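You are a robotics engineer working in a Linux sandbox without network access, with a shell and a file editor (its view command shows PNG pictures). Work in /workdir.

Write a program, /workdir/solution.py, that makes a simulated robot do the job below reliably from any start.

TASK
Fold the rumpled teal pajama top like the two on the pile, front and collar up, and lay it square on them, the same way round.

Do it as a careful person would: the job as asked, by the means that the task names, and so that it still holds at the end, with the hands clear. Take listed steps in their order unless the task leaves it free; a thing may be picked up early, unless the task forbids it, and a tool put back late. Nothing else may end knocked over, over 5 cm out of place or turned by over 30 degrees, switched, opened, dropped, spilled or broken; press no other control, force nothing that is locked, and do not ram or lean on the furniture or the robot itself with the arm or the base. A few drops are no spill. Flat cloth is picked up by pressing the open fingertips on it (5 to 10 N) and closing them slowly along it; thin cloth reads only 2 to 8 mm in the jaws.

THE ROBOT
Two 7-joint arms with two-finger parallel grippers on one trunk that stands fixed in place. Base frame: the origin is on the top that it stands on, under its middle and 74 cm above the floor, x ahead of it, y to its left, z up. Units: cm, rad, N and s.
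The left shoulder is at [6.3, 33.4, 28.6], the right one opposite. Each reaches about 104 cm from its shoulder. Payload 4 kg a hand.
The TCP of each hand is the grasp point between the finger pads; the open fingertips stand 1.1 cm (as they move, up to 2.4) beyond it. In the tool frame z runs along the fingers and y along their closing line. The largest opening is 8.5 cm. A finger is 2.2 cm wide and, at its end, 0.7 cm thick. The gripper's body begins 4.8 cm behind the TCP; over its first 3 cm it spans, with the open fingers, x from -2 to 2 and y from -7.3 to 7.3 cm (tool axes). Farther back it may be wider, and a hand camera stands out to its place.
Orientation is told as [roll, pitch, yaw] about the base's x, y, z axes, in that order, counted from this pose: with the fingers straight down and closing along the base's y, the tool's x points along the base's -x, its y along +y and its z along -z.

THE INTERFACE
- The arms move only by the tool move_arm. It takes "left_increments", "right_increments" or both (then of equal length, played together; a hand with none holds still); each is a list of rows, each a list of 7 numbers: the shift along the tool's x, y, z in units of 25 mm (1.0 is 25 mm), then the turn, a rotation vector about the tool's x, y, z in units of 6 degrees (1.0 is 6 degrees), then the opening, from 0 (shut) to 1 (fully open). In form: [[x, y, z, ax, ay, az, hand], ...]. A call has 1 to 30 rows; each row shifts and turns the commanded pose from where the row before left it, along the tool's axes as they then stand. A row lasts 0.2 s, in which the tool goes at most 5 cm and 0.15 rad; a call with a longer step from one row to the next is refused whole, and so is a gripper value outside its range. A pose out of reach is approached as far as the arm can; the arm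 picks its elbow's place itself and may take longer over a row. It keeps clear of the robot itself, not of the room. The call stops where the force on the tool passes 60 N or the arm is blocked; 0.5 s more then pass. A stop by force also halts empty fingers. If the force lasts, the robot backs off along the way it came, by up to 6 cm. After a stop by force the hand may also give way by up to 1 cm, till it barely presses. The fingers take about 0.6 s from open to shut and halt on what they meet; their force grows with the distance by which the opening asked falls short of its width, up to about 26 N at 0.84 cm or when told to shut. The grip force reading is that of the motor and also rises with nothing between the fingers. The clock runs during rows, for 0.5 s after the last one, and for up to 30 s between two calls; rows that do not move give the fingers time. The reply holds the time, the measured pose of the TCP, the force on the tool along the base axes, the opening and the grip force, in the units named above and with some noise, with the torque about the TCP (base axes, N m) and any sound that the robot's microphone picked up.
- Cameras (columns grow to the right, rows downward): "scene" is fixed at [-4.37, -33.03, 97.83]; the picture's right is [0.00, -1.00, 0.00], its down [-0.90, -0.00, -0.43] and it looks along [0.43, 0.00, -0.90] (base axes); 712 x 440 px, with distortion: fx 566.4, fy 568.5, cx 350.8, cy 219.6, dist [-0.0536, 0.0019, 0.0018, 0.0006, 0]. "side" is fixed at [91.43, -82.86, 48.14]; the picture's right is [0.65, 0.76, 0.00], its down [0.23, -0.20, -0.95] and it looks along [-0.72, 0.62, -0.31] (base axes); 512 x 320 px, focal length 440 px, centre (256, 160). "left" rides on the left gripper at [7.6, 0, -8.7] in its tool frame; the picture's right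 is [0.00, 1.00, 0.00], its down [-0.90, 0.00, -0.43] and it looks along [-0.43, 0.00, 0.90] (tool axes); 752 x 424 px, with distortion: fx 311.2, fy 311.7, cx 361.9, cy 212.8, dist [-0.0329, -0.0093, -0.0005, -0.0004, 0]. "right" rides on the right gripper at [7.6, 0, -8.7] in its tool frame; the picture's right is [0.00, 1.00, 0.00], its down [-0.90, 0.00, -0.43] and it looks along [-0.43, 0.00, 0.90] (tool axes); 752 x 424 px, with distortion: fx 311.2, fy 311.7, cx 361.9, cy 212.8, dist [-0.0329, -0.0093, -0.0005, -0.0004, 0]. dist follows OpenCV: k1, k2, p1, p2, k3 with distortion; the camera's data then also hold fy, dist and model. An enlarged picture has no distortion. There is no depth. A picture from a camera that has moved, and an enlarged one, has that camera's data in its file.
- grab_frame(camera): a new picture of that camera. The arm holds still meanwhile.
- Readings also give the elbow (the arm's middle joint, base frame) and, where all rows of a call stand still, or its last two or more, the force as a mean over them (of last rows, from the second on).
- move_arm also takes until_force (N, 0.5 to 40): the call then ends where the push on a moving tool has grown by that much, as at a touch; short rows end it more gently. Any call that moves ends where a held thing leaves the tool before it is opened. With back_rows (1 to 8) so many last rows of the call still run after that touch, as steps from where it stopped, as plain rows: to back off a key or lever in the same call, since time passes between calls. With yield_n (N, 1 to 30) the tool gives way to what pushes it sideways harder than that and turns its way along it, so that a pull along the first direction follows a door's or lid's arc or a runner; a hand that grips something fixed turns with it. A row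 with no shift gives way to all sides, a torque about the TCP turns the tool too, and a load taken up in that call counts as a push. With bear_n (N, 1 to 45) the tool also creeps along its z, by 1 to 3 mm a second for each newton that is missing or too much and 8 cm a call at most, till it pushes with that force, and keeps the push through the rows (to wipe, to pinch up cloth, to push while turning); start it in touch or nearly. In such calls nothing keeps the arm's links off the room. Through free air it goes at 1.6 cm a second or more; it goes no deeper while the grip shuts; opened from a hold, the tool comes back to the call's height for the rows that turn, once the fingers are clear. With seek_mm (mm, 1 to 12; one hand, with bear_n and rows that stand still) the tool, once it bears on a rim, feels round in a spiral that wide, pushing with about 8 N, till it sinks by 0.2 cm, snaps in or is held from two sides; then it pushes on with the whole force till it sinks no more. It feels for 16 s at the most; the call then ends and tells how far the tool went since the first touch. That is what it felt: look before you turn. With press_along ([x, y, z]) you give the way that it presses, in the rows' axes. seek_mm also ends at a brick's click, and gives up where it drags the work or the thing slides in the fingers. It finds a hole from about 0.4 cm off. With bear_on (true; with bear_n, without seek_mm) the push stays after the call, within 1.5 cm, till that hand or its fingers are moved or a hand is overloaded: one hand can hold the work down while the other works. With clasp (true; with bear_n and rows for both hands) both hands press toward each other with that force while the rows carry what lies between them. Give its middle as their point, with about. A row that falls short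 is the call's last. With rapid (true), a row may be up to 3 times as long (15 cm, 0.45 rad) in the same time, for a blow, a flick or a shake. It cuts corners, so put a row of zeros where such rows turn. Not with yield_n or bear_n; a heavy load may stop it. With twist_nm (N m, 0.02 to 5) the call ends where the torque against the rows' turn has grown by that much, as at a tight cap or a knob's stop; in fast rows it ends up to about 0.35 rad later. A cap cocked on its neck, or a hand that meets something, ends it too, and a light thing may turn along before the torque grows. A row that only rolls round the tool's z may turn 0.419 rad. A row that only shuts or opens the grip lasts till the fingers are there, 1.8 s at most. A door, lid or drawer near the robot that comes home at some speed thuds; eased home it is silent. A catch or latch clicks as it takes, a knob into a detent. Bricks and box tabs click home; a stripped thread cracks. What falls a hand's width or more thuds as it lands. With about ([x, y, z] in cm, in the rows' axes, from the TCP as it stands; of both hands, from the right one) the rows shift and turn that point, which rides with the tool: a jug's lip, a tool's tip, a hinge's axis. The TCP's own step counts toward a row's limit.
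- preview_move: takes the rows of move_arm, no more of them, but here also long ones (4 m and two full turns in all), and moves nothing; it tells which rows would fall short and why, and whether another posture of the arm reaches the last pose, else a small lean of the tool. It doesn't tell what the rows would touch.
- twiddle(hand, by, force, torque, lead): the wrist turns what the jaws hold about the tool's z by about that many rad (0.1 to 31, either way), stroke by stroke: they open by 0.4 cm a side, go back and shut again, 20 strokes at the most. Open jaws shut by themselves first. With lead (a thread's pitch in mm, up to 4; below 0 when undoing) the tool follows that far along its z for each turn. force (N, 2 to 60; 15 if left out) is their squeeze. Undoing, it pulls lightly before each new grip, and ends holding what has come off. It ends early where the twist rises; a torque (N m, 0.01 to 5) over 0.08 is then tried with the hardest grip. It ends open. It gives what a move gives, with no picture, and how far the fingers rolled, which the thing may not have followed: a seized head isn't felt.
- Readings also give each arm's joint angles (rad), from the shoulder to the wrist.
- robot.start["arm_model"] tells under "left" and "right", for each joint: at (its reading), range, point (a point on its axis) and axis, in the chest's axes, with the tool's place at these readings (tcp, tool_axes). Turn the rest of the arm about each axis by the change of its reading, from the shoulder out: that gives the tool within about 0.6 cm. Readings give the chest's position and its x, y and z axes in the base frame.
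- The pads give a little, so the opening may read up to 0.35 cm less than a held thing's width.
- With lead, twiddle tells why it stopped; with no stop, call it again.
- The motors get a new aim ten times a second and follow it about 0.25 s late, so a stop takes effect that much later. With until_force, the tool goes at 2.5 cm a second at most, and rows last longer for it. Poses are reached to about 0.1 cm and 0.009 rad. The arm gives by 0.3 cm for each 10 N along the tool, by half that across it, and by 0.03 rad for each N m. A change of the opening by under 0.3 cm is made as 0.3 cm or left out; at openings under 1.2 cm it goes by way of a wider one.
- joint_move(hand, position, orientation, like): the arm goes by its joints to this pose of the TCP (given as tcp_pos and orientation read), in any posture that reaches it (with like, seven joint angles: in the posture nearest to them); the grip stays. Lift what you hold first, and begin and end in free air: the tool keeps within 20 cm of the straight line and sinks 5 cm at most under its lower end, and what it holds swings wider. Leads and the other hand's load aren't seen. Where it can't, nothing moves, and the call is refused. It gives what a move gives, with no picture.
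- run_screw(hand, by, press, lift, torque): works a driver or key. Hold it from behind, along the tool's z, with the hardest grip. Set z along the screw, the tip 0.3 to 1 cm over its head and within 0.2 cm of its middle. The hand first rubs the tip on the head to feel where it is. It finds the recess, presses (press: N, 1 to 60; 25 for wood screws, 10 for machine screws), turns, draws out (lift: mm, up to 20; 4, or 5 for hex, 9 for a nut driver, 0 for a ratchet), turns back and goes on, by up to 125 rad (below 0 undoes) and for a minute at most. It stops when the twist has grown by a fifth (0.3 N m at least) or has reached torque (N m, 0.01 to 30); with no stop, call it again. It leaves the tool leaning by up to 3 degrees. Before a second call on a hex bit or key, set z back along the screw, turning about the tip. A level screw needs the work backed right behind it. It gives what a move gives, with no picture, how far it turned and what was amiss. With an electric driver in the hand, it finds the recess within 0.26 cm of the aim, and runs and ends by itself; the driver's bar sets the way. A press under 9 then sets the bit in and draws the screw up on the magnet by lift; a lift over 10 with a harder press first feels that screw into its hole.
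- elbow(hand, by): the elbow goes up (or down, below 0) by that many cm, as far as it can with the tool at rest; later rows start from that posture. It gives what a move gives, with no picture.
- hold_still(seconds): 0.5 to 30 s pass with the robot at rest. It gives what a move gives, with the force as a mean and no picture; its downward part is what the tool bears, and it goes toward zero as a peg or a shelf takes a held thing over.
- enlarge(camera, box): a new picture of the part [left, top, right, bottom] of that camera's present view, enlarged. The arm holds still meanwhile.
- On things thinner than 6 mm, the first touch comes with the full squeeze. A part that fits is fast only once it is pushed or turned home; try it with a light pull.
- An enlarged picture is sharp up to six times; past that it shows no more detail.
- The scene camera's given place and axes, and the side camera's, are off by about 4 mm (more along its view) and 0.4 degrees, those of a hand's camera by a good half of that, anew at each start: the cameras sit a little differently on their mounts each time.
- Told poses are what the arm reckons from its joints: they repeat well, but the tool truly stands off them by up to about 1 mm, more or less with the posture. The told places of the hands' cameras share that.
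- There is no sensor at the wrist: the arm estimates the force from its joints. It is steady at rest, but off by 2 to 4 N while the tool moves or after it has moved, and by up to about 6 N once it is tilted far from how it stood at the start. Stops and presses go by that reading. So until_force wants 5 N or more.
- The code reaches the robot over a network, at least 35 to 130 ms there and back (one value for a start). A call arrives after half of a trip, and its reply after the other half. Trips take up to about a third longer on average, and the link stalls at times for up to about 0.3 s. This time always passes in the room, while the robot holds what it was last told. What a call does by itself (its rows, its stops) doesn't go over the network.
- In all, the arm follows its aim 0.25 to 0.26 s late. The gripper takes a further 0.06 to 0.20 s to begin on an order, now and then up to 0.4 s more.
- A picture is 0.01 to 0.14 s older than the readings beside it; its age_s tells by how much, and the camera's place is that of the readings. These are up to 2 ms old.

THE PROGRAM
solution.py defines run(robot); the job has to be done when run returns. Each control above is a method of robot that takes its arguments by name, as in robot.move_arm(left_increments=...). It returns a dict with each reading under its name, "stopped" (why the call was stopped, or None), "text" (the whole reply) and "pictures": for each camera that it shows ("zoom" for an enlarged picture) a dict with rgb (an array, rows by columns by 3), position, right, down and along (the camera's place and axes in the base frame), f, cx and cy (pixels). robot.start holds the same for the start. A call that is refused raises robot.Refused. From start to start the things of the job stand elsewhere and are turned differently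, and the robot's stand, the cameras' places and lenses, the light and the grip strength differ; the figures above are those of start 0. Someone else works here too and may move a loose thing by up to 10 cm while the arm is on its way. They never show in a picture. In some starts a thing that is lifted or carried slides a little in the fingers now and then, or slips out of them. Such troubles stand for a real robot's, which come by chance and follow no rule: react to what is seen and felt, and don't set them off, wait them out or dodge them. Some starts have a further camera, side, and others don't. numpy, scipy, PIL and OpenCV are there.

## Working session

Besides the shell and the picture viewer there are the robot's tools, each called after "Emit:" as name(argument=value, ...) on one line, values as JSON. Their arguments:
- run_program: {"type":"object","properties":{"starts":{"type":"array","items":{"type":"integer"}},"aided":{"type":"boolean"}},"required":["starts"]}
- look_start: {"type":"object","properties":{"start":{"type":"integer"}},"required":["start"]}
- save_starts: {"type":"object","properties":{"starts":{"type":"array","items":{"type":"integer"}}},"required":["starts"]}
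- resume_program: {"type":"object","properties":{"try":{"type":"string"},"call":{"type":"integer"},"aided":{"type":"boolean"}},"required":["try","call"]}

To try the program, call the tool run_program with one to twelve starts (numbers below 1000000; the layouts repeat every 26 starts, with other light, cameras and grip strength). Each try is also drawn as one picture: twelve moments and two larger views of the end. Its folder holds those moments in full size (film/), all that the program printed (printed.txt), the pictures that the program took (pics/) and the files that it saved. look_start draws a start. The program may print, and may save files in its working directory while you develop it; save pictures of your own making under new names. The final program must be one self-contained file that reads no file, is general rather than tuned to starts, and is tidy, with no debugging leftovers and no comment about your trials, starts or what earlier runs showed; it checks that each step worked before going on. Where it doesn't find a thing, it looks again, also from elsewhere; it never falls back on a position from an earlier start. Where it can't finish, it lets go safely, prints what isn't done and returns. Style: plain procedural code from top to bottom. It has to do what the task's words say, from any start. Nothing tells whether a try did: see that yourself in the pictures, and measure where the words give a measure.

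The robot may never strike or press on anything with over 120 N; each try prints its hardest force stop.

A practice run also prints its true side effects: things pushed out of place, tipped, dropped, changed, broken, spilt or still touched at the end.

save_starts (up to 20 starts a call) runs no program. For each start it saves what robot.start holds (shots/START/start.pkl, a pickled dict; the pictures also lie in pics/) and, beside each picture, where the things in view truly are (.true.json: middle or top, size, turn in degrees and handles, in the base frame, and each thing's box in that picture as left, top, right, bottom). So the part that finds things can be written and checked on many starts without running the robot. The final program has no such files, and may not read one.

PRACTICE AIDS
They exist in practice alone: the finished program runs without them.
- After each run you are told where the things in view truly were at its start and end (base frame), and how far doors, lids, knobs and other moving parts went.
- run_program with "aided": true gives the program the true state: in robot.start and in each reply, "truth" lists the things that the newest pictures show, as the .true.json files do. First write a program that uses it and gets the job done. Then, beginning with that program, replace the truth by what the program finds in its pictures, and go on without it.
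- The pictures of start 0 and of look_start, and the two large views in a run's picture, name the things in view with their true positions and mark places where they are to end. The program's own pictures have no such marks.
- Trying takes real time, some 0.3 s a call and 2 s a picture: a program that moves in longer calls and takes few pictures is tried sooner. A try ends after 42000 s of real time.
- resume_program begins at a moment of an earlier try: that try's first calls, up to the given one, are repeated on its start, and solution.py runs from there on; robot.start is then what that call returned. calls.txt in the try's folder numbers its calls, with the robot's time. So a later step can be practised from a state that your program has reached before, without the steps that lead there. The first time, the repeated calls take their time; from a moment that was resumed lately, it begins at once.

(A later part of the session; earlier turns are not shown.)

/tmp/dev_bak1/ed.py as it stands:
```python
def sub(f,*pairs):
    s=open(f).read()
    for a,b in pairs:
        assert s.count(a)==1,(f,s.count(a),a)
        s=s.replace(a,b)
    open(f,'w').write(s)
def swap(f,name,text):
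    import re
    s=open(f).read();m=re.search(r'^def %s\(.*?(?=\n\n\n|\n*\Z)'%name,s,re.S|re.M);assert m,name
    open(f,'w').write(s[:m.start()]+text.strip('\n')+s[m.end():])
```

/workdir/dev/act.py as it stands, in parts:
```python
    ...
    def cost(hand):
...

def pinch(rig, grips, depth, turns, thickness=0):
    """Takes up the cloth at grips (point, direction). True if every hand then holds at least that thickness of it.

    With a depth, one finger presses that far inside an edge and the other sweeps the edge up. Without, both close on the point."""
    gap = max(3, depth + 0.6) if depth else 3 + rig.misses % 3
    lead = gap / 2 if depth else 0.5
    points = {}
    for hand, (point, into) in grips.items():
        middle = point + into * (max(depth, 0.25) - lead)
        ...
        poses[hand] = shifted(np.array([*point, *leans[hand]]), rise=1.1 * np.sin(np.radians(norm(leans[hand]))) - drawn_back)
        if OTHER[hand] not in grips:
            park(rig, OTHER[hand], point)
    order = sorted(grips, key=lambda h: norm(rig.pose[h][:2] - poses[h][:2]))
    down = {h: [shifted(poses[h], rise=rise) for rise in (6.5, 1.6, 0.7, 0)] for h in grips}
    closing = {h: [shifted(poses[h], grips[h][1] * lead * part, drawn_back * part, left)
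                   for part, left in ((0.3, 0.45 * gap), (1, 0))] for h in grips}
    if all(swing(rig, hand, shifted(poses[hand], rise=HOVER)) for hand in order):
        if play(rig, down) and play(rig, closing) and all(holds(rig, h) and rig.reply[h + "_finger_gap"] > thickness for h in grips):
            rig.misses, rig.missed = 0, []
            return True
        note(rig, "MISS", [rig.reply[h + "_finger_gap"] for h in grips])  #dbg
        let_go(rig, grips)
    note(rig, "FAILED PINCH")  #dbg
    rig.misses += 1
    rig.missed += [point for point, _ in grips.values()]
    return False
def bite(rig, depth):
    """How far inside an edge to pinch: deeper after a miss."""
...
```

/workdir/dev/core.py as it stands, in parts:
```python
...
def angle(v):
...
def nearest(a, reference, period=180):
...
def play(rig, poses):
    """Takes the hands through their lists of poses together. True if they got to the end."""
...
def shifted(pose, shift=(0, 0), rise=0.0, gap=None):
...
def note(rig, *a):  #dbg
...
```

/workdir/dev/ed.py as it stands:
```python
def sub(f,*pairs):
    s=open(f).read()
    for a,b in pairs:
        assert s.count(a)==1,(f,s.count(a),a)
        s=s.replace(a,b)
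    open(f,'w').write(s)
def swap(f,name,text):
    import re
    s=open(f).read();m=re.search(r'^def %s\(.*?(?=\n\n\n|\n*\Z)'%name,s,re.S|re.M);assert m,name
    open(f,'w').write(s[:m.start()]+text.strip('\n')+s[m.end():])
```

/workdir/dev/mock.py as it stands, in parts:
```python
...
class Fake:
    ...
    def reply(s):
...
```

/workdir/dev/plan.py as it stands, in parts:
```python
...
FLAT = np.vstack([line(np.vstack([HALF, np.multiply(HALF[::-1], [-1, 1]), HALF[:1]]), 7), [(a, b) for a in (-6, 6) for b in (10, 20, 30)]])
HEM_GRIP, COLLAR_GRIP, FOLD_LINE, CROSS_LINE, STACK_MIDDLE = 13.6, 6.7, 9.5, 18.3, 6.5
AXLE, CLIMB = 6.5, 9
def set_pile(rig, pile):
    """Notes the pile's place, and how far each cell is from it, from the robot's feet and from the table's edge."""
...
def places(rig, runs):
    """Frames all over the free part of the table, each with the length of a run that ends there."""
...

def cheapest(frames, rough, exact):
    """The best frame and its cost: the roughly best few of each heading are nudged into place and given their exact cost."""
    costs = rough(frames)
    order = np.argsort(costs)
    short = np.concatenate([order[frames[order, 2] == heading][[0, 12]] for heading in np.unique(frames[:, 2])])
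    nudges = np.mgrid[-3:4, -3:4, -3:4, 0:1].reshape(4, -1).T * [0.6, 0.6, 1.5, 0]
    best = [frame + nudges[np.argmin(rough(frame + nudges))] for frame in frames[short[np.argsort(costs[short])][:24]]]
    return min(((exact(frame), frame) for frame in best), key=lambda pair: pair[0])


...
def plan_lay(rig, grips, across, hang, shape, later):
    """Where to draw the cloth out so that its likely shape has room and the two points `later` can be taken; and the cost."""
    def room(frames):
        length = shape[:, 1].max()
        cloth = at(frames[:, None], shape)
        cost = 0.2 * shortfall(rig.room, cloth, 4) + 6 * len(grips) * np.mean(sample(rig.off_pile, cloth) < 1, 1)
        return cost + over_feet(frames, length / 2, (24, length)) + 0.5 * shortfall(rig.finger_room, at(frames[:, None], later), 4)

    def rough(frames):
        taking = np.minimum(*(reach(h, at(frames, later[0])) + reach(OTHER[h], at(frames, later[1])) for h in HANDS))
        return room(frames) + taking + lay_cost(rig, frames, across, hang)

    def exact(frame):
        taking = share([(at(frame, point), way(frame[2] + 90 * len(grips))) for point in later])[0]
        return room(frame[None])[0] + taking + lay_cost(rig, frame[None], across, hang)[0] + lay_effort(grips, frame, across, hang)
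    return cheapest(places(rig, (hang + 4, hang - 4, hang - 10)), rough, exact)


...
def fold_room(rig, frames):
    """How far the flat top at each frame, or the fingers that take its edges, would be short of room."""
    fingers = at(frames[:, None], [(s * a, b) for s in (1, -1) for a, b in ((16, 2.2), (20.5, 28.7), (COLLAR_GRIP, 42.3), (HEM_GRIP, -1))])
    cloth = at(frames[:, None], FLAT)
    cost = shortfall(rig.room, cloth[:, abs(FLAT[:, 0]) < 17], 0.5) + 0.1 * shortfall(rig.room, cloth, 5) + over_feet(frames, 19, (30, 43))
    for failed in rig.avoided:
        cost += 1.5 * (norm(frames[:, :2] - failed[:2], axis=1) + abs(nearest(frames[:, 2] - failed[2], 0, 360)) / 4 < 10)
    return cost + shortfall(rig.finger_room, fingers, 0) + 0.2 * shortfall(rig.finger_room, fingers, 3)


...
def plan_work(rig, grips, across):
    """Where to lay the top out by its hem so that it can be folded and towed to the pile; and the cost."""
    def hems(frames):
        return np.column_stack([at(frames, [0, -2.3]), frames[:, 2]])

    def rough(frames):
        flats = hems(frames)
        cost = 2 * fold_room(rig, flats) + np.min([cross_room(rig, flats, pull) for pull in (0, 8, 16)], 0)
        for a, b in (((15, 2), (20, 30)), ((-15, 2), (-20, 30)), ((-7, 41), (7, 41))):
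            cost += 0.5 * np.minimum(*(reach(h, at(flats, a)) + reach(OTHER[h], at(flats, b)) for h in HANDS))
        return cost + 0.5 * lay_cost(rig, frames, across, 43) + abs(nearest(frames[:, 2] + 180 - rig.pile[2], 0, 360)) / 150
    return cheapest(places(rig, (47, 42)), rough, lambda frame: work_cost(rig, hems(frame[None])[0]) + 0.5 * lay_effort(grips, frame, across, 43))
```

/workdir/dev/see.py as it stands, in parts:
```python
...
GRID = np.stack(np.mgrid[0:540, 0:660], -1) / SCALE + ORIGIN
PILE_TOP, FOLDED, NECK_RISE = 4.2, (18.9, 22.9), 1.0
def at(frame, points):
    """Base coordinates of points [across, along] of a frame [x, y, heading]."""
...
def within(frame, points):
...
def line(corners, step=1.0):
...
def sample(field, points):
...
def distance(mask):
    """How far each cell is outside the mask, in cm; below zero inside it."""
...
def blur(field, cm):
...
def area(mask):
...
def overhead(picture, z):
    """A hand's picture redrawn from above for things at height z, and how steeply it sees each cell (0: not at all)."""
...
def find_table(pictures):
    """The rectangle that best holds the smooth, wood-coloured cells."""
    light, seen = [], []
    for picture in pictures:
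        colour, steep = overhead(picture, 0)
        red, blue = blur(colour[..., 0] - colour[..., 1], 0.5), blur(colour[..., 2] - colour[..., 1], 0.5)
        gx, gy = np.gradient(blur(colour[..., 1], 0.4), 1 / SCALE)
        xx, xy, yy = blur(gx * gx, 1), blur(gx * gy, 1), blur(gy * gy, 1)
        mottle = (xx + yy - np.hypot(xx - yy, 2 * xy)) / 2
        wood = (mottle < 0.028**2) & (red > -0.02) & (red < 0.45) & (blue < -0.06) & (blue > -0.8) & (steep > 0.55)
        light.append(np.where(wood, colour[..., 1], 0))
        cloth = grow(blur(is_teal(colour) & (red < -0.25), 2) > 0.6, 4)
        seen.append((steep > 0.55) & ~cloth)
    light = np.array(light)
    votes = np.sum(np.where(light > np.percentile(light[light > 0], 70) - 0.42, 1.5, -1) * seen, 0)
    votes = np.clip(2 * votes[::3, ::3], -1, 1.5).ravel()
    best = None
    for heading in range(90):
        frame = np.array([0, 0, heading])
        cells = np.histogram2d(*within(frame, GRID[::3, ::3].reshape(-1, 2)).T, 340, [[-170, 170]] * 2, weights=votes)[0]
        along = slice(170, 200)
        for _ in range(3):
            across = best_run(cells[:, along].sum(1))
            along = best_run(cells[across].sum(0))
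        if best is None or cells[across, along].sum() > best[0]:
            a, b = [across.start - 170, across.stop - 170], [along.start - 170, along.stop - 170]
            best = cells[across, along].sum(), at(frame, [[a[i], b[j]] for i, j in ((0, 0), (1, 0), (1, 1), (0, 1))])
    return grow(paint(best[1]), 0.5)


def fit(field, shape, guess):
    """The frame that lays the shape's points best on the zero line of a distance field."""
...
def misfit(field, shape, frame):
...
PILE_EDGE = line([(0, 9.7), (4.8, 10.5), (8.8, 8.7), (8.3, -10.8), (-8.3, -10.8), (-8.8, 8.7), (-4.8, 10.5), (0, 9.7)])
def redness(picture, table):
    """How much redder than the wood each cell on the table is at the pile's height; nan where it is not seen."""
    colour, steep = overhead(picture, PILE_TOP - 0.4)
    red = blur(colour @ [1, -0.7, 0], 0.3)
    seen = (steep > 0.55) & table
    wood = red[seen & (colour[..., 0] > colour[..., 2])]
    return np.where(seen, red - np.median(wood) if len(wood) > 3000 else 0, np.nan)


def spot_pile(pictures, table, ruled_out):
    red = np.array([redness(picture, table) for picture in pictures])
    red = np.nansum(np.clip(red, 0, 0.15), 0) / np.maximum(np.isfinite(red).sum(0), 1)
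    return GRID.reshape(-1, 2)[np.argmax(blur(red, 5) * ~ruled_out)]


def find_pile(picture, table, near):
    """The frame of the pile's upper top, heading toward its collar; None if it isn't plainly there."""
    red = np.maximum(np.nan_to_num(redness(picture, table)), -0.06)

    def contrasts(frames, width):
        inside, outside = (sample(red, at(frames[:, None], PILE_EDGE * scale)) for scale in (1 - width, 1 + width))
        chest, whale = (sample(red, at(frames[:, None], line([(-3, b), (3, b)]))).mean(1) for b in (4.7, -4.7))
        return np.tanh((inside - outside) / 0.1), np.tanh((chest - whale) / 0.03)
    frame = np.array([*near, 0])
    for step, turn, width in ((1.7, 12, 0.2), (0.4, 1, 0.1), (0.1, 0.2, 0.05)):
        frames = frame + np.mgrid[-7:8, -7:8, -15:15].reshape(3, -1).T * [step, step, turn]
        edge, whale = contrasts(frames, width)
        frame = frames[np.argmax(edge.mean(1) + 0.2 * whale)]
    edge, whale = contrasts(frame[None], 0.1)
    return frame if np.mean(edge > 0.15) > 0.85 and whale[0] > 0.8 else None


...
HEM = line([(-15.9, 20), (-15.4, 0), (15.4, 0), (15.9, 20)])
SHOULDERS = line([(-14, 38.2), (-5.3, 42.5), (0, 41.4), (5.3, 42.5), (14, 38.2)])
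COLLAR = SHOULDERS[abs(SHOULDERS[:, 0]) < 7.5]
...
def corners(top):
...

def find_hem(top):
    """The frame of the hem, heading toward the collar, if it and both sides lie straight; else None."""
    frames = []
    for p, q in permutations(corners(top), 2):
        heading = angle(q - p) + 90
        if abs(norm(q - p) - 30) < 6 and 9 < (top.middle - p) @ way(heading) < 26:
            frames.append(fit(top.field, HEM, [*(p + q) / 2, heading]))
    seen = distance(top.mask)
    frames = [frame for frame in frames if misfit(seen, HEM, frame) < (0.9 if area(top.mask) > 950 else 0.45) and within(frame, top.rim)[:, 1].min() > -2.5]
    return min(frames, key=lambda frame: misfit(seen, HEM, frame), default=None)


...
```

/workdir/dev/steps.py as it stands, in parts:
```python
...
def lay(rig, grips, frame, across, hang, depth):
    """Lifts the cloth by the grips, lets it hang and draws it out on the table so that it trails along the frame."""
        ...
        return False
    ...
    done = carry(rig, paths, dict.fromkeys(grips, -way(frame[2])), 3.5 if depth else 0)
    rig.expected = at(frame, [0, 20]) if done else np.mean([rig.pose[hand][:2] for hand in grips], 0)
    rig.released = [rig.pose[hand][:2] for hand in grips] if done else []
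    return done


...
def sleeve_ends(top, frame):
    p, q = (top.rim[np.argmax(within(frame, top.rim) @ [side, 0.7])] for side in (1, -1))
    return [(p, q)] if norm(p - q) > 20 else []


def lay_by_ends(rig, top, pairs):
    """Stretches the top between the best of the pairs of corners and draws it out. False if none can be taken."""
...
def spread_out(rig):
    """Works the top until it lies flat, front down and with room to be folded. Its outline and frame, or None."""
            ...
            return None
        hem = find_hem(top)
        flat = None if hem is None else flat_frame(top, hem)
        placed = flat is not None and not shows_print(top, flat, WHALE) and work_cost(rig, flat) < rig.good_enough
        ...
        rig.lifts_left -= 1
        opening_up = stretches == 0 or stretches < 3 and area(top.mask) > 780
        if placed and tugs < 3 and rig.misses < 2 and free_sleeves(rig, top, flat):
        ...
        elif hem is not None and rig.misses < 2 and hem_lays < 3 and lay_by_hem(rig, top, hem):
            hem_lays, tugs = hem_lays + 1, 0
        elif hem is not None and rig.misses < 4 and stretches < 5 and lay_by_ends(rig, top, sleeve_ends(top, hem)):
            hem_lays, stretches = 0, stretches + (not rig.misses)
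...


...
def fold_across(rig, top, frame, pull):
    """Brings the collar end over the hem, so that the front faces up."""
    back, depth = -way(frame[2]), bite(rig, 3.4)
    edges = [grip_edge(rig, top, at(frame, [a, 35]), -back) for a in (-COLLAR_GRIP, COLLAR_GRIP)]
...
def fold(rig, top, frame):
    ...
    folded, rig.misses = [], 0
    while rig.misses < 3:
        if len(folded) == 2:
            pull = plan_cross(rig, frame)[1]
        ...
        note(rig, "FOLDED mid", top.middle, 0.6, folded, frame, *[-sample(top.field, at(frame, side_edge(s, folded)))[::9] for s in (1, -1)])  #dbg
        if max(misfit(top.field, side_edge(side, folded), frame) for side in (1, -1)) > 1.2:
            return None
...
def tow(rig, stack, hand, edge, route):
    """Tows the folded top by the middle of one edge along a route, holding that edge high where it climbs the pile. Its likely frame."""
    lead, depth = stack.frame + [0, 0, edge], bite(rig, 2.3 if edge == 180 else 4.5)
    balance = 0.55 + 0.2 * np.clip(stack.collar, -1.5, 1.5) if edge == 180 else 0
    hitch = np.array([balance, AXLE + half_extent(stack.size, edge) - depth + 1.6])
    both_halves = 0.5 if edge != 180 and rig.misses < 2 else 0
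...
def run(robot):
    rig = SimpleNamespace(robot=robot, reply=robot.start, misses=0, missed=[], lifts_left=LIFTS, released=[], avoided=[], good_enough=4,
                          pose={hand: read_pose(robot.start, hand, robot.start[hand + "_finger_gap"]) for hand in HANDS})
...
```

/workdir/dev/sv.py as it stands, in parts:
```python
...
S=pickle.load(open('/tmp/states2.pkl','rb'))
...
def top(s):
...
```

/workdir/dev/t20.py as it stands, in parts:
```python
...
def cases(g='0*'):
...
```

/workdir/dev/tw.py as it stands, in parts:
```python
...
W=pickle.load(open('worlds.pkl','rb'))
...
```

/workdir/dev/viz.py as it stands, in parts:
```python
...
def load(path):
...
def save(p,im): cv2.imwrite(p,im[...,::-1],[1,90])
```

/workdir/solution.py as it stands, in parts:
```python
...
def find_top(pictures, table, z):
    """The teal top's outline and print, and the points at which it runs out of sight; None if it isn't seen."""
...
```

```bash
cd /workdir/dev; cat > t24.py <<'E'
from t20 import *
from multiprocessing import Pool
def one(a):
    k,d,true=a;fs=sorted(glob.glob(d+'/p*.pkl'))[:10 if k%26==6 else 6];P=[pickle.load(open(f,'rb'))[0] for f in fs];out=[]
    for gain in (1,1.2):
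        Q=[dict(c,rgb=np.clip(c['rgb']*float(gain),0,255).astype('u1')) for c in P];f=f'/tmp/T{k}_{gain}.npy'
        if not os.path.exists(f): np.save(f,find_table(Q))
        T=np.load(f);out+=[norm(spot_pile(Q,T,~T)-true[:2]),area((T^W[k%26][0])&(GRID[...,0]>0))/100]
    return k,np.round(out).astype(int).tolist()
C={}
for k,pic,near,true in cases():
    if k>=50 and k not in C and int(os.path.basename(pic)[1:3])>=7: C[k]=(k,os.path.dirname(pic),true)
print(*Pool(2).map(one,list(C.values())))
E
python3 t24.py; sed -i "s/\[1, -0.7, 0\]/[1, -0.6, -0.25]/" see.py; python3 t24.py
```

```text
(52, [4, 1, 5, 1]) (54, [4, 2, 6, 4]) (55, [5, 9, 5, 10]) (57, [4, 0, 5, 1]) (58, [4, 2, 4, 2]) (59, [4, 9, 5, 9]) (64, [4, 2, 5, 2]) (68, [5, 1, 5, 1]) (69, [5, 16, 6, 16]) (71, [4, 1, 4, 1]) (75, [4, 1, 7, 2]) (76, [4, 2, 5, 2]) (101, [3, 1, 4, 1]) (102, [3, 4, 47, 9]) (103, [4, 3, 7, 2]) (80, [4, 1, 5, 2]) (81, [4, 10, 97, 10]) (83, [4, 2, 4, 2]) (84, [4, 1, 6, 1]) (87, [4, 2, 5, 1]) (92, [4, 3, 4, 4]) (94, [4, 1, 5, 1]) (95, [3, 15, 5, 15]) (97, [4, 1, 6, 2]) (106, [4, 2, 4, 2]) (116, [4, 0, 4, 0]) (118, [4, 1, 5, 1]) (123, [4, 8, 65, 4]) (124, [4, 2, 5, 1]) (127, [3, 2, 4, 1]) (128, [4, 3, 5, 2]) (129, [5, 0, 56, 0])
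(52, [5, 1, 127, 1]) (54, [4, 2, 5, 4]) (55, [5, 9, 5, 10]) (57, [4, 0, 4, 1]) (58, [4, 2, 4, 2]) (59, [4, 9, 96, 9]) (64, [3, 2, 4, 2]) (68, [4, 1, 4, 1]) (69, [4, 16, 7, 16]) (71, [3, 1, 4, 1]) (75, [4, 1, 8, 2]) (76, [4, 2, 5, 2]) (101, [3, 1, 3, 1]) (102, [5, 4, 45, 9]) (103, [4, 3, 83, 2]) (80, [4, 1, 4, 2]) (81, [4, 10, 96, 10]) (83, [3, 2, 67, 2]) (84, [4, 1, 92, 1]) (87, [4, 2, 5, 1]) (92, [4, 3, 4, 4]) (94, [4, 1, 5, 1]) (95, [3, 15, 4, 15]) (97, [4, 1, 5, 2]) (106, [4, 2, 4, 2]) (116, [4, 0, 4, 0]) (118, [4, 1, 5, 1]) (123, [4, 8, 66, 4]) (124, [4, 2, 5, 1]) (127, [3, 2, 59, 1]) (128, [4, 3, 4, 2]) (129, [5, 0, 56, 0])
```

```bash
cd /workdir/dev; cat > /tmp/e.py <<'E'
from ed import *
swap('see.py','redness','''def redness(pictures, table):
    """How much redder than the wood each cell on the table is at the pile's height."""
    total, views = np.zeros((2, *table.shape))
    for picture in pictures:
        colour, steep = overhead(picture, PILE_TOP - 0.4)
        red, seen = blur(colour @ [1, -0.6, -0.25], 0.3), (steep > 0.55) & table
        wood = red[seen & (colour[..., 0] > colour[..., 2])]
        if len(wood) > 3000:
            total, views = total + seen * np.maximum(red - np.median(wood), -0.08), views + seen
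    return total / np.maximum(views, 1)


def likeliest_pile(red, frames, width):
    """The frame at which the pile's outline and print stand out most from what is beside them, and whether they do so plainly."""
    inside, outside = (sample(red, at(frames[:, None], PILE_EDGE * scale)) for scale in (1 - width, 1 + width))
    chest, whale = (sample(red, at(frames[:, None], line([(-3, b), (3, b)]))).mean(1) for b in (4.7, -4.7))
    best = np.argmax(np.tanh((inside - outside) / 0.1).mean(1) + 0.2 * np.tanh((chest - whale) / 0.1))
    return frames[best], np.mean(inside[best] > outside[best] + 0.015) > 0.85 and chest[best] > whale[best] + 0.04
''')
swap('see.py','spot_pile','''def spot_pile(pictures, table, ruled_out):
    frames = np.array([[*cell, heading] for cell in GRID[::8, ::8][~ruled_out[::8, ::8]] for heading in range(0, 360, 15)])
    return likeliest_pile(redness(pictures, table), frames, 0.25)[0][:2]
''')
swap('see.py','find_pile','''def find_pile(picture, table, near):
    """The frame of the pile's upper top, heading toward its collar; None if it isn't plainly there."""
    red, frame = redness([picture], table), np.array([*near, 0])
    for step, turn, width in ((1.7, 12, 0.2), (0.4, 1, 0.1), (0.1, 0.2, 0.05)):
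        frame, plain = likeliest_pile(red, frame + np.mgrid[-7:8, -7:8, -15:15].reshape(3, -1).T * [step, step, turn], width)
    return frame if plain else None
''')
E
PYTHONPATH=. python3 /tmp/e.py; python3 t24.py; python3 t23.py | cut -c1-250
```

```text
(52, [1, 1, 1, 1]) (54, [2, 2, 2, 4]) (55, [1, 9, 1, 10]) (57, [1, 0, 1, 1]) (58, [2, 2, 2, 2]) (59, [1, 9, 1, 9]) (64, [1, 2, 1, 2]) (68, [1, 1, 1, 1]) (69, [2, 16, 2, 16]) (71, [3, 1, 2, 1]) (75, [1, 1, 1, 2]) (76, [2, 2, 2, 2]) (101, [1, 1, 1, 1]) (102, [2, 4, 43, 9]) (103, [1, 3, 1, 2]) (80, [2, 1, 2, 2]) (81, [1, 10, 1, 10]) (83, [1, 2, 1, 2]) (84, [2, 1, 1, 1]) (87, [1, 2, 1, 1]) (92, [1, 3, 1, 4]) (94, [1, 1, 1, 1]) (95, [2, 15, 2, 15]) (97, [2, 1, 2, 2]) (106, [2, 2, 2, 2]) (116, [1, 0, 1, 0]) (118, [2, 1, 2, 1]) (123, [2, 8, 2, 4]) (124, [1, 2, 1, 1]) (127, [1, 2, 1, 1]) (128, [2, 3, 2, 2]) (129, [2, 0, 2, 0])
0.22158817960581648
none [52, 55, 64, 68, 75, 52] mean [0.09 0.02 0.57] max [0.63 0.73 1.4 ]
none [52, 55, 64, 68, 75, 52, 102] mean [-0.02 -0.09  0.86] max [0.74 0.77 6.  ]
none [52, 55, 64, 68, 75, 52] mean [0.08 0.02 0.56] max [0.63 0.73 1.4 ]
[array([-0.17, -0.16,  1.2 ]), array([-0.24, -0.23,  0.8 ]), array([-0.26, -0.16,  0.8 ]), array([-0.24, -0.22,  0.8 ])]
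false []
```

```bash
cd /workdir/dev; cat > /tmp/e.py <<'E'
from ed import *
sub('see.py',('''        wood = (mottle < 0.028**2) & (red > -0.02) & (red < 0.45) & (blue < -0.06) & (blue > -0.8) & (steep > 0.55)
''','''        glare = colour[..., 1] > 5.5
        wood = (mottle < 0.028**2) & (red > -0.02) & (red < 0.45) & ((blue < -0.06) | glare) & (blue > -0.8) & (steep > 0.55)
'''),
('''SHOULDERS = line(''','''HEM_AND_SIDE = line([(15.8, 12), (15.4, 0), (-14, 0)])
SLEEVE_AND_COLLAR = line([(18.5, 24.5), (20.5, 24.2), (25.3, 32.6), (14, 38.4), (5.3, 42.5), (0, 41.3), (-5.3, 41.8), (-9, 39.5)])
SHOULDERS = line('''))
swap('see.py','find_hem','''def find_shape(top, shape, anchors, most):
    """The frame that lays the shape or its mirror image on the outline, by two of its corners, with a misfit under `most`; else None."""
    seen, found = distance(top.mask), None
    for mirror in np.array([(1, 1), (-1, 1)]):
        a, b = anchors * mirror
        for p, q in permutations(corners(top), 2):
            heading = angle(q - p) - angle(b - a) + 90
            frame = np.array([*((p + q) / 2 - at([0, 0, heading], (a + b) / 2)), heading])
            if abs(norm(q - p) - norm(b - a)) < 6 and 9 < within(frame, top.middle)[1] < 35:
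                frame = fit(top.field, shape * mirror, frame)
                error, (across, along) = misfit(seen, shape * mirror, frame), within(frame, top.rim).T
                if error < most and along.min() > -2.5 and abs(across[along < 4]).max(initial=0) < 19:
                    most, found = error, frame
    return found


def find_hem(top, half=False):
    """The frame of the hem, heading toward the collar, if it and both sides lie straight, or with `half` one side; else None."""
    shape, most = (HEM_AND_SIDE, 0.3) if half else (HEM, 0.9 if area(top.mask) > 950 else 0.45)
    return find_shape(top, shape, [(-15, 0), (15, 0)], most)


def find_chest(top):
    """The top's frame if its collar and one sleeve lie flat; else None."""
    return find_shape(top, SLEEVE_AND_COLLAR, [(25.3, 32.6), (5.3, 42.5)], 0.36)
''')
E
PYTHONPATH=. python3 /tmp/e.py; rm /tmp/T102_1.2.npy /tmp/T129_1*.npy /tmp/T123_1*.npy; python3 t24.py | grep -o '(1[02][239], [^)]*)' | tr '\n' ' '; cat > t18.py <<'E'
from sv import *
from multiprocessing import Pool
def one(i):
    s=S[i];t=top(s);P=s['P']
    def hemok(f): return None if f is None else bool(min(max(norm(at(f,(15.4,0))-P[j]),norm(at(f,(-15.4,0))-P[1-j])) for j in (0,1))<5)
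    c=find_chest(t)
    return hemok(s['hem']),hemok(find_hem(t)),None if c is None else bool(norm(at(c,[0,41.4])-P[4])<3),hemok(find_hem(t,True))
R=Pool(2).map(one,[i for i,s in enumerate(S) if not s['dup']])
print('old hem, new hem, chest, half')
for k,v in collections.Counter(R).most_common(): print(k,v)
E
time python3 t18.py
```

```text
(102, [2, 4, 2, 11]) (103, [1, 3, 1, 2]) (123, [2, 10, 2, 9]) (129, [2, 0, 2, 1]) old hem, new hem, chest, half
(None, None, None, None) 367
(True, True, None, True) 131
(None, None, True, None) 60
(True, True, True, True) 21
(None, None, None, True) 20
(None, None, None, False) 8
(True, True, None, None) 7
(None, None, False, None) 3
(False, True, True, True) 1
(False, False, None, None) 1
(False, False, None, False) 1
(False, None, None, None) 1
(True, True, False, True) 1
(True, True, True, None) 1
(False, None, True, None) 1
real	0m53.873s
user	1m44.672s
sys	0m1.691s
```

```bash
cd /workdir/dev; cat > /tmp/e.py <<'E'
from ed import *
sub('plan.py',
('''def cheapest(frames, rough, exact):
    """The best frame and its cost: the roughly best few of each heading are nudged into place and given their exact cost."""
    costs = rough(frames)
''','''def repeats(frames, earlier):
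    """How many of the earlier frames each frame comes close to."""
    return sum(norm(frames[..., :2] - old[:2], axis=-1) + abs(nearest(frames[..., 2] - old[2], 0, 360)) / 4 < 10 for old in earlier)


def cheapest(rig, frames, rough, exact):
    """The best frame and its cost: the roughly best few of each heading are nudged into place and given their exact cost.

    A place that has been used again and again counts as worse."""
    def worn(frames):
        return 0.4 * np.clip(repeats(frames, rig.used) - 3, 0, 8)
    costs = rough(frames) + worn(frames)
'''),
('return min(((exact(frame), frame) for frame in best), key=lambda pair: pair[0])','return min(((exact(frame) + worn(frame), frame) for frame in best), key=lambda pair: pair[0])'),
('cheapest(places(rig, (hang + 4','cheapest(rig, places(rig, (hang + 4'),
('cheapest(places(rig, (47, 42))','cheapest(rig, places(rig, (47, 42))'),
('''    for failed in rig.avoided:
        cost += 1.5 * (norm(frames[:, :2] - failed[:2], axis=1) + abs(nearest(frames[:, 2] - failed[2], 0, 360)) / 4 < 10)
''','''    cost += 1.5 * repeats(frames, rig.avoided)
'''))
sub('act.py',
('''def pinch(rig, grips''','''def shut(rig, poses):
    """Plays the poses that shut the fingers, then eases off the cloth while they are slow to close on a thick bundle."""
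    done = play(rig, poses)
    for _ in range(4):
        if done and max(rig.reply[hand + "_finger_gap"] for hand in poses) > 1.2:
            done = play(rig, {hand: [shifted(rig.pose[hand], rise=0.15)] * 2 for hand in poses})
    return done


def pinch(rig, grips'''),
('play(rig, down) and play(rig, closing) and','play(rig, down) and shut(rig, closing) and'))
sub('steps.py',
('''    rig.expected = at(frame, [0, 20]) if done''','''    rig.used.append(frame)
    rig.expected = at(frame, [0, 20]) if done'''),
('return [(p, q)] if norm(p - q) > 20 else []','return [(p, q)] if norm(p - q) > 27 else []'),
('''        hem = find_hem(top)
''','''        hem = None if hem_lays and area(top.mask) < 900 else find_hem(top)
'''),
('''        opening_up = stretches''','''        chest = find_chest(top) if hem is None else hem
        if chest is None and not hem_lays:
            hem = find_hem(top, half=True)
        note(rig, "chest", chest, "hem", hem)  #dbg
        opening_up = stretches'''),
('elif hem is not None and rig.misses < 4 and stretches < 5 and lay_by_ends(rig, top, sleeve_ends(top, hem)):','elif chest is not None and rig.misses < 4 and stretches < 5 and lay_by_ends(rig, top, sleeve_ends(top, chest)):'),
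('hem_lays, tugs = hem_lays + 1, 0','hem_lays, tugs = hem_lays + (not rig.misses), 0'),
('bite(rig, 3.4)','bite(rig, 4)'),
('''    while rig.misses < 3:
        if len''','''    while rig.misses < 5:
        if len'''),
('stack.frame + [0, 0, edge], bite(rig, 2.3 if edge == 180 else 4.5)','stack.frame + [0, 0, edge], min(bite(rig, 2.3 if edge == 180 else 4.5), 5.5)'),
('if edge == 180 else 0\n    hitch','if edge == 180 else 0.6 * np.sign(edge)\n    hitch'),
('released=[], avoided=[],','released=[], used=[], avoided=[],'))
E
PYTHONPATH=. python3 /tmp/e.py; sed -i 's/avoided=\[\],/avoided=[],used=[],/' tw.py mock.py; cat xh.py; grep -v '  !' /workdir/runs/056_start129/log.txt | awk '/^#113 /{p=1} /^#132 /{p=0} p' | cut -c1-175
```

```text
def mkrig(robot,layout):
    spy=Spy(robot)
    T,F=pickle.load(open('/workdir/dev/worlds.pkl','rb'))[layout]
    rig=SimpleNamespace(robot=spy,reply=robot.start,misses=0,missed=[],lifts_left=10,released=[],avoided=[],good_enough=4,table=T,pose={h:read_pose(robot.start,h,robot.start[h+"_finger_gap"]) for h in HANDS})
    set_pile(rig,F);return rig
def state(rig):
    top=search(rig);frame=find_hem(top)
    note(rig,"STATE mid",top.middle,0.5,"area",area(top.mask),"hem",frame,*([] if frame is None else ["misfit",misfit(top.field,HEM,frame),misfit(top.field,SHOULDERS,frame),"reach",within(frame,top.rim)[:,0].min(),within(frame,top.rim)[:,0].max()]))
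    return top,frame
def counter():
    n=int(open('/tmp/count').read());open('/tmp/count','w').write(str(n+1));return n
def side_pic(rig,name,p):
    hand=min(HANDS,key=lambda h:norm(SHOULDER[h][:2]-p[:2]))
    import viz
    if 'side' in CAM:
        u,v=viz.project(CAM['side'],np.array([*p[:2],4.]))
        cv2.imwrite(name+'.jpg',rig.robot._r.enlarge(camera='side',box=[int(np.clip(u-100,0,310)),int(np.clip(v-60,0,199)),int(np.clip(u+100,200,511)),int(np.clip(v+60,120,319))])['pictures']['zoom']['rgb'][...,::-1])
#113 joint_move t=406.9 (+3.0, 0 rows) real 3s 
     l [43.51, 23.27, 13.34] [  0.  -0. 144.] F [-0.8, -0.9, 0.1] gap 4.47 0.0 q [-0.   0.5 -0.4  2.   0.2  0.8  0.1]
#114 move_arm t=408.7 (+1.8, 6 rows) real 16s 
     l [43.56, 23.34, 2.58] [  0.  -0. 144.] F [-1.0, 0.6, 4.5] gap 3.0 0.4 q [ 0.1  0.7 -0.3  2.   0.4  0.5  0. ]
     r [63.63, 5.56, 2.54] [  0.   0. 147.] F [0.4, -0.2, 3.6] gap 3.09 0.4 q [ 0.7  1.2  0.4  0.7 -0.4  1.3 -1. ]
#115 move_arm t=409.7 (+1.0, 2 rows) real 19s 
     l [42.67, 22.13, 2.63] [  0.   0. 144.] F [0.8, 1.5, 5.9] gap 0.21 40.8 q [ 0.1  0.7 -0.3  2.1  0.4  0.4  0. ]
     r [62.87, 4.3, 2.64] [  0.   0. 147.] F [1.3, 0.7, 3.6] gap 0.24 40.9 q [ 0.7  1.2  0.4  0.8 -0.4  1.2 -1. ]
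#116 move_arm t=413.2 (+3.5, 14 rows) real 66s 
     l [31.56, 4.76, 14.85] [ -0.   0. 151.] F [-0.6, 0.2, -1.3] gap 4.53 0.1 q [ 0.6  0.4 -0.3  2.   0.2  0.8 -0.5]
     r [55.75, -6.85, 14.75] [ -0.  -0. 148.] F [1.4, 0.3, 0.6] gap 4.47 0.1 q [ 0.7  0.8  0.4  1.3 -0.3  1.1 -0.8]
#117 joint_move t=418.3 (+5.1, 0 rows) real 4s 
     l [30.02, 61.66, 34.29] [   0.   15. -130.] F [-0.2, 0.6, -0.5] gap 4.53 0.0 q [-0.8 -0.   0.   1.8  0.   1.1  0. ]
#118 joint_move t=421.5 (+3.2, 0 rows) real 3s 
     r [36.3, -0.64, 44.71] [   0.   14. -133.] F [0.8, 0.9, 1.6] gap 4.47 0.1 q [ 0.9  0.1  0.   1.3 -0.   1.5  0. ]
#119 move_arm t=422.9 (+1.4, 2 rows) real 1s 
     r [36.31, -0.64, 44.71] [   0.   14. -133.] F [1.2, 1.0, 1.7] gap 8.49 0.1 q [ 0.9  0.1  0.   1.3 -0.   1.5  0. ]
#120 pic p19 right [[58.3, -4.8, 0.8], [49.8, -20.8, 1.0], [16.0, -10.0, 0.8], [36.2, 11.6, 1.2]] neck [21.2, 14.9, 0.2] open 0.8 top 3.8
>> FOLDED mid [37.58  0.85] 0.6 [1] [ 57.88  -7.84 148.14] [1.88 1.46 1.11 1.   0.36] [-0.09  0.06  0.01]
#121 joint_move t=424.2 (+1.3, 0 rows) real 1s 
     r [34.02, -2.93, 44.72] [   0.   14. -133.] F [0.4, 1.2, 1.9] gap 8.49 0.1 q [0.9 0.1 0.  1.4 0.  1.4 0. ]
#122 move_arm t=425.2 (+1.0, 2 rows) real 1s 
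     r [34.04, -2.92, 44.7] [   0.   14. -133.] F [0.2, 1.1, 2.1] gap 8.49 0.0 q [0.9 0.1 0.  1.4 0.  1.5 0. ]
#123 pic p20 right [[58.3, -4.8, 0.8], [49.8, -20.8, 1.0], [16.0, -10.0, 0.8], [36.2, 11.6, 1.2]] neck [21.2, 14.9, 0.2] open 0.8 top 3.8
>> STATE mid [37.56  0.9 ] 0.5 area 1214.44 hem None
>> lay {'right': array([18.15347854, -9.09758477]), 'left': array([61.17769156, -0.43956115])} [  49.2    8.8 -124.5   45. ] [22.25, -22.25] 41 turn [111.33 133.97]
#124 joint_move t=431.9 (+6.7, 0 rows) real 5s 
     r [18.27, -9.29, 13.4] [   0.    0. -146.] F [-0.3, 0.8, 1.8] gap 8.49 0.1 q [ 0.7  0.2 -0.5  2.3  0.2  0.6 -0.7]
#125 joint_move t=439.5 (+7.6, 0 rows) real 6s 
     l [61.13, -0.2, 13.36] [-0.  0. 12.] F [-0.1, 0.1, -1.4] gap 4.53 0.1 q [ 0.5  0.9 -0.1  0.9  0.   1.3  2.4]
#126 move_arm t=441.3 (+1.8, 6 rows) real 13s 
     l [61.19, -0.21, 2.61] [-0. -0. 12.] F [0.0, 1.4, 3.8] gap 3.03 0.6 q [ 0.5  1.1 -0.   1.   0.   1.1  2.4]
     r [18.29, -9.25, 2.55] [   0.    0. -146.] F [0.9, -0.9, 5.9] gap 3.03 0.1 q [ 1.   0.6 -0.2  2.4  0.5  0.2 -1. ]
#127 move_arm t=443.0 (+1.7, 2 rows) real 40s 
     l [61.28, -0.76, 2.65] [ 0.  0. 11.] F [-0.7, 0.9, 3.6] gap 0.33 10.6 q [ 0.5  1.1 -0.   1.   0.   1.1  2.4]
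     r [18.02, -8.87, 2.63] [   0.    0. -146.] F [-0.4, -0.8, 6.1] gap 0.36 7.9 q [ 1.   0.6 -0.2  2.4  0.5  0.2 -1. ]
#128 move_arm t=451.0 (+8.0, 30 rows) real 169s 
     l [11.88, -6.22, 34.38] [  0.   0. 146.] F [0.3, -0.7, 0.0] gap 0.33 9.0 q [ 1.6  0.2  0.2  1.5 -0.   1.4 -0.8]
     r [48.61, -31.29, 34.36] [  0.  -0. -35.] F [0.6, 0.0, 1.3] gap 0.33 7.8 q [ 2.3 -0.5  1.8  1.4  0.5  1.6  2. ]
#129 move_arm t=455.2 (+4.2, 20 rows) real 110s 
     l [29.01, 18.59, 5.29] [  0.   0. 146.] F [0.0, 0.0, 0.0] gap 0.33 8.8 q [ 0.7  0.5  0.2  2.4 -0.3  0.3  0.4]
     r [64.17, -8.74, 7.73] [  0.   0. -35.] F [-0.8, -0.5, 1.9] gap 0.33 7.8 q [ 3.1 -1.4  1.6  1.1  1.4  1.6  1.5]
>> CUT SHORT [True, True]
#130 move_arm t=456.0 (+0.8, 1 rows) real 28s 
     l [29.0, 18.59, 5.28] [  0.   0. 146.] F [-0.1, 0.0, 0.0] gap 0.33 8.4 q [ 0.7  0.5  0.2  2.4 -0.3  0.3  0.4]
     r [64.23, -8.68, 5.38] [  0.  -0. -35.] F [1.7, 1.3, 1.2] gap 0.33 7.5 q [ 3.1 -1.4  1.7  1.1  1.4  1.6  1.5]
#131 move_arm t=457.5 (+1.5, 5 rows) real 19s 
     l [28.95, 18.54, 12.86] [  0.   0. 146.] F [0.2, -0.2, -0.5] gap 3.51 0.1 q [ 0.9  0.2  0.4  2.3 -0.2  0.6  0.2]
     r [64.27, -8.83, 9.33] [  0.  -0. -35.] F [0.9, -0.1, 3.0] gap 3.51 0.0 q [ 3.1 -1.3  1.7  1.1  1.3  1.6  1.6]
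```

```bash
cd /workdir/dev; sed -i 's/avoided=\[\],/avoided=[],used=[],/' xh.py; cat > /tmp/e.py <<'E'
from ed import *
sub('steps.py',('for side in (1, -1)) > 1.2:','for side in (1, -1)) > 1.7:'))
sub('plan.py',('= 13.6, 6.7, 9.5, 18.3, 6.5','= 13.6, 6.7, 9.25, 18.3, 6.5'))
E
PYTHONPATH=. python3 /tmp/e.py; cat > t25.py <<'E'
from mock import *
import mock,sv,tw
class Stop(Exception): pass
for k,call in ((123,107),(123,177),(124,75),(92,291)):
    s=[s for s in sv.S if s['k']==k and s['call']==call][0]
    rig.table=tw.W[k%26][0];set_pile(rig,tw.W[k%26][1]);rig.lifts_left=1;rig.expected=s['top'].middle
    steps.look=lambda *a:find_top([pickle.load(open(f,'rb'))[0] for f in s['files']],rig.table,.4)
    print(k,call,s['P'].tolist());spread_out(rig)
E
python3 mock.py | grep == & python3 t25.py | grep -v STATE; wait; python3 build.py final; python3 -m pyflakes /workdir/solution.py
```

```text
== corner None 2.8s 55 rows
== ends True 13.4s 55 rows
== hem True 20.5s 48 rows
== sleeves True 13.2s 53 rows
== side True 0.3s 25 rows
== side True 0.1s 22 rows
== cross True 0.4s 32 rows
== cross True 0.4s 35 rows
== tow [ 84.2 -30.9 136. ] 0.0s 95 rows
== sq None 0.0s 32 rows
== snap None 0.0s 2 rows
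123 107 [[12.3, 20.7], [-1.7, 13.7], [27.5, 2.3], [26.3, 46.3], [38.5, 25.6]]
>> chest [-2.5 29.9 -5.9] hem None
>> lay {'right': array([26.3,  4.5]), 'left': array([26.3, 43.9])} [ 12.  -32.6  41.5  45. ] [np.float64(-20.969390077027303), np.float64(20.969390077027303)] 41 turn [31.9 79.8]
123 177 [[28.1, 9.1], [-0.3, 12.7], [28.0, 25.3], [32.0, 37.3], [25.8, 48.3]]
>> chest None hem [13.4 10.6 83.6]
>> hem option ('left', 'right') 1 0.76 5.32 [ 10.8  -5.  -44.5  42. ]
>> hem option ('right', 'left') 1 1.81 6.94 [ 10.2  -5.6 -44.5  42. ]
>> lay {'left': array([ 0.9, 21. ]), 'right': array([26.9,  9.4])} [ 10.8  -5.  -44.5  42. ] [-13.872, 13.872] 43 turn [-128.1 -128.1]
124 75 [[40.8, -16.1], [65.0, -23.1], [31.3, -28.6], [43.4, 15.1], [26.6, -2.8]]
>> chest [ 67.7  -8.5 172.2] hem None
>> lay {'left': array([40. , 13.4]), 'right': array([ 33.2, -26.7])} [ 58.2 -12.8 155.5  45. ] [np.float64(21.555110702731366), np.float64(-21.555110702731366)] 41 turn [-52.1  -0.7]
92 291 [[26.2, 44.0], [28.7, 13.0], [60.7, 14.4], [18.3, 11.7], [41.5, 3.7]]
>> chest [ 41.3  45.3 -89.2] hem None
>> lay {'left': array([19.2, 13.7]), 'right': array([56.3, 12.9])} [ 12.  -32.6  41.5  45. ] [np.float64(-19.833380306689016), np.float64(19.833380306689016)] 41 turn [-57.8 -24.1]
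1313 lines
python3.13: No module named pyflakes
```

```bash
cd /workdir; wc -l solution.py; ls; ls dev; cp solution.py /tmp/solution_pre057.py
```

```text
1312 solution.py
dev
pics
runs
shots
solution.py
start0
__pycache__
act.py
acts.py
addside.py
build.py
cling.py
core.py
cut.py
dbg.py
ed.py
exp.py
extra.py
fin.py
flats.py
land.py
lay.py
lib.py
lib_old.py
meet.py
mock.py
mosaic.py
notes.sh
plan.py
pst.py
res.sh
see.py
seq.py
show.py
st2.py
states.py
steps.py
sv.py
t1.py
t10.py
t11.py
t12.py
t13.py
t14.py
t15.py
t16.py
t17.py
t18.py
t19.py
t2.py
t20.py
t21.py
t22.py
t23.py
t24.py
t25.py
t3.py
t4.py
t5.py
t6.py
t7.py
t8.py
t9.py
tops.py
tw.py
ucalls.py
useq.py
ust.py
viz.py
worlds.pkl
x.py
x1.py
x2.py
x_full.py
xh.py
```

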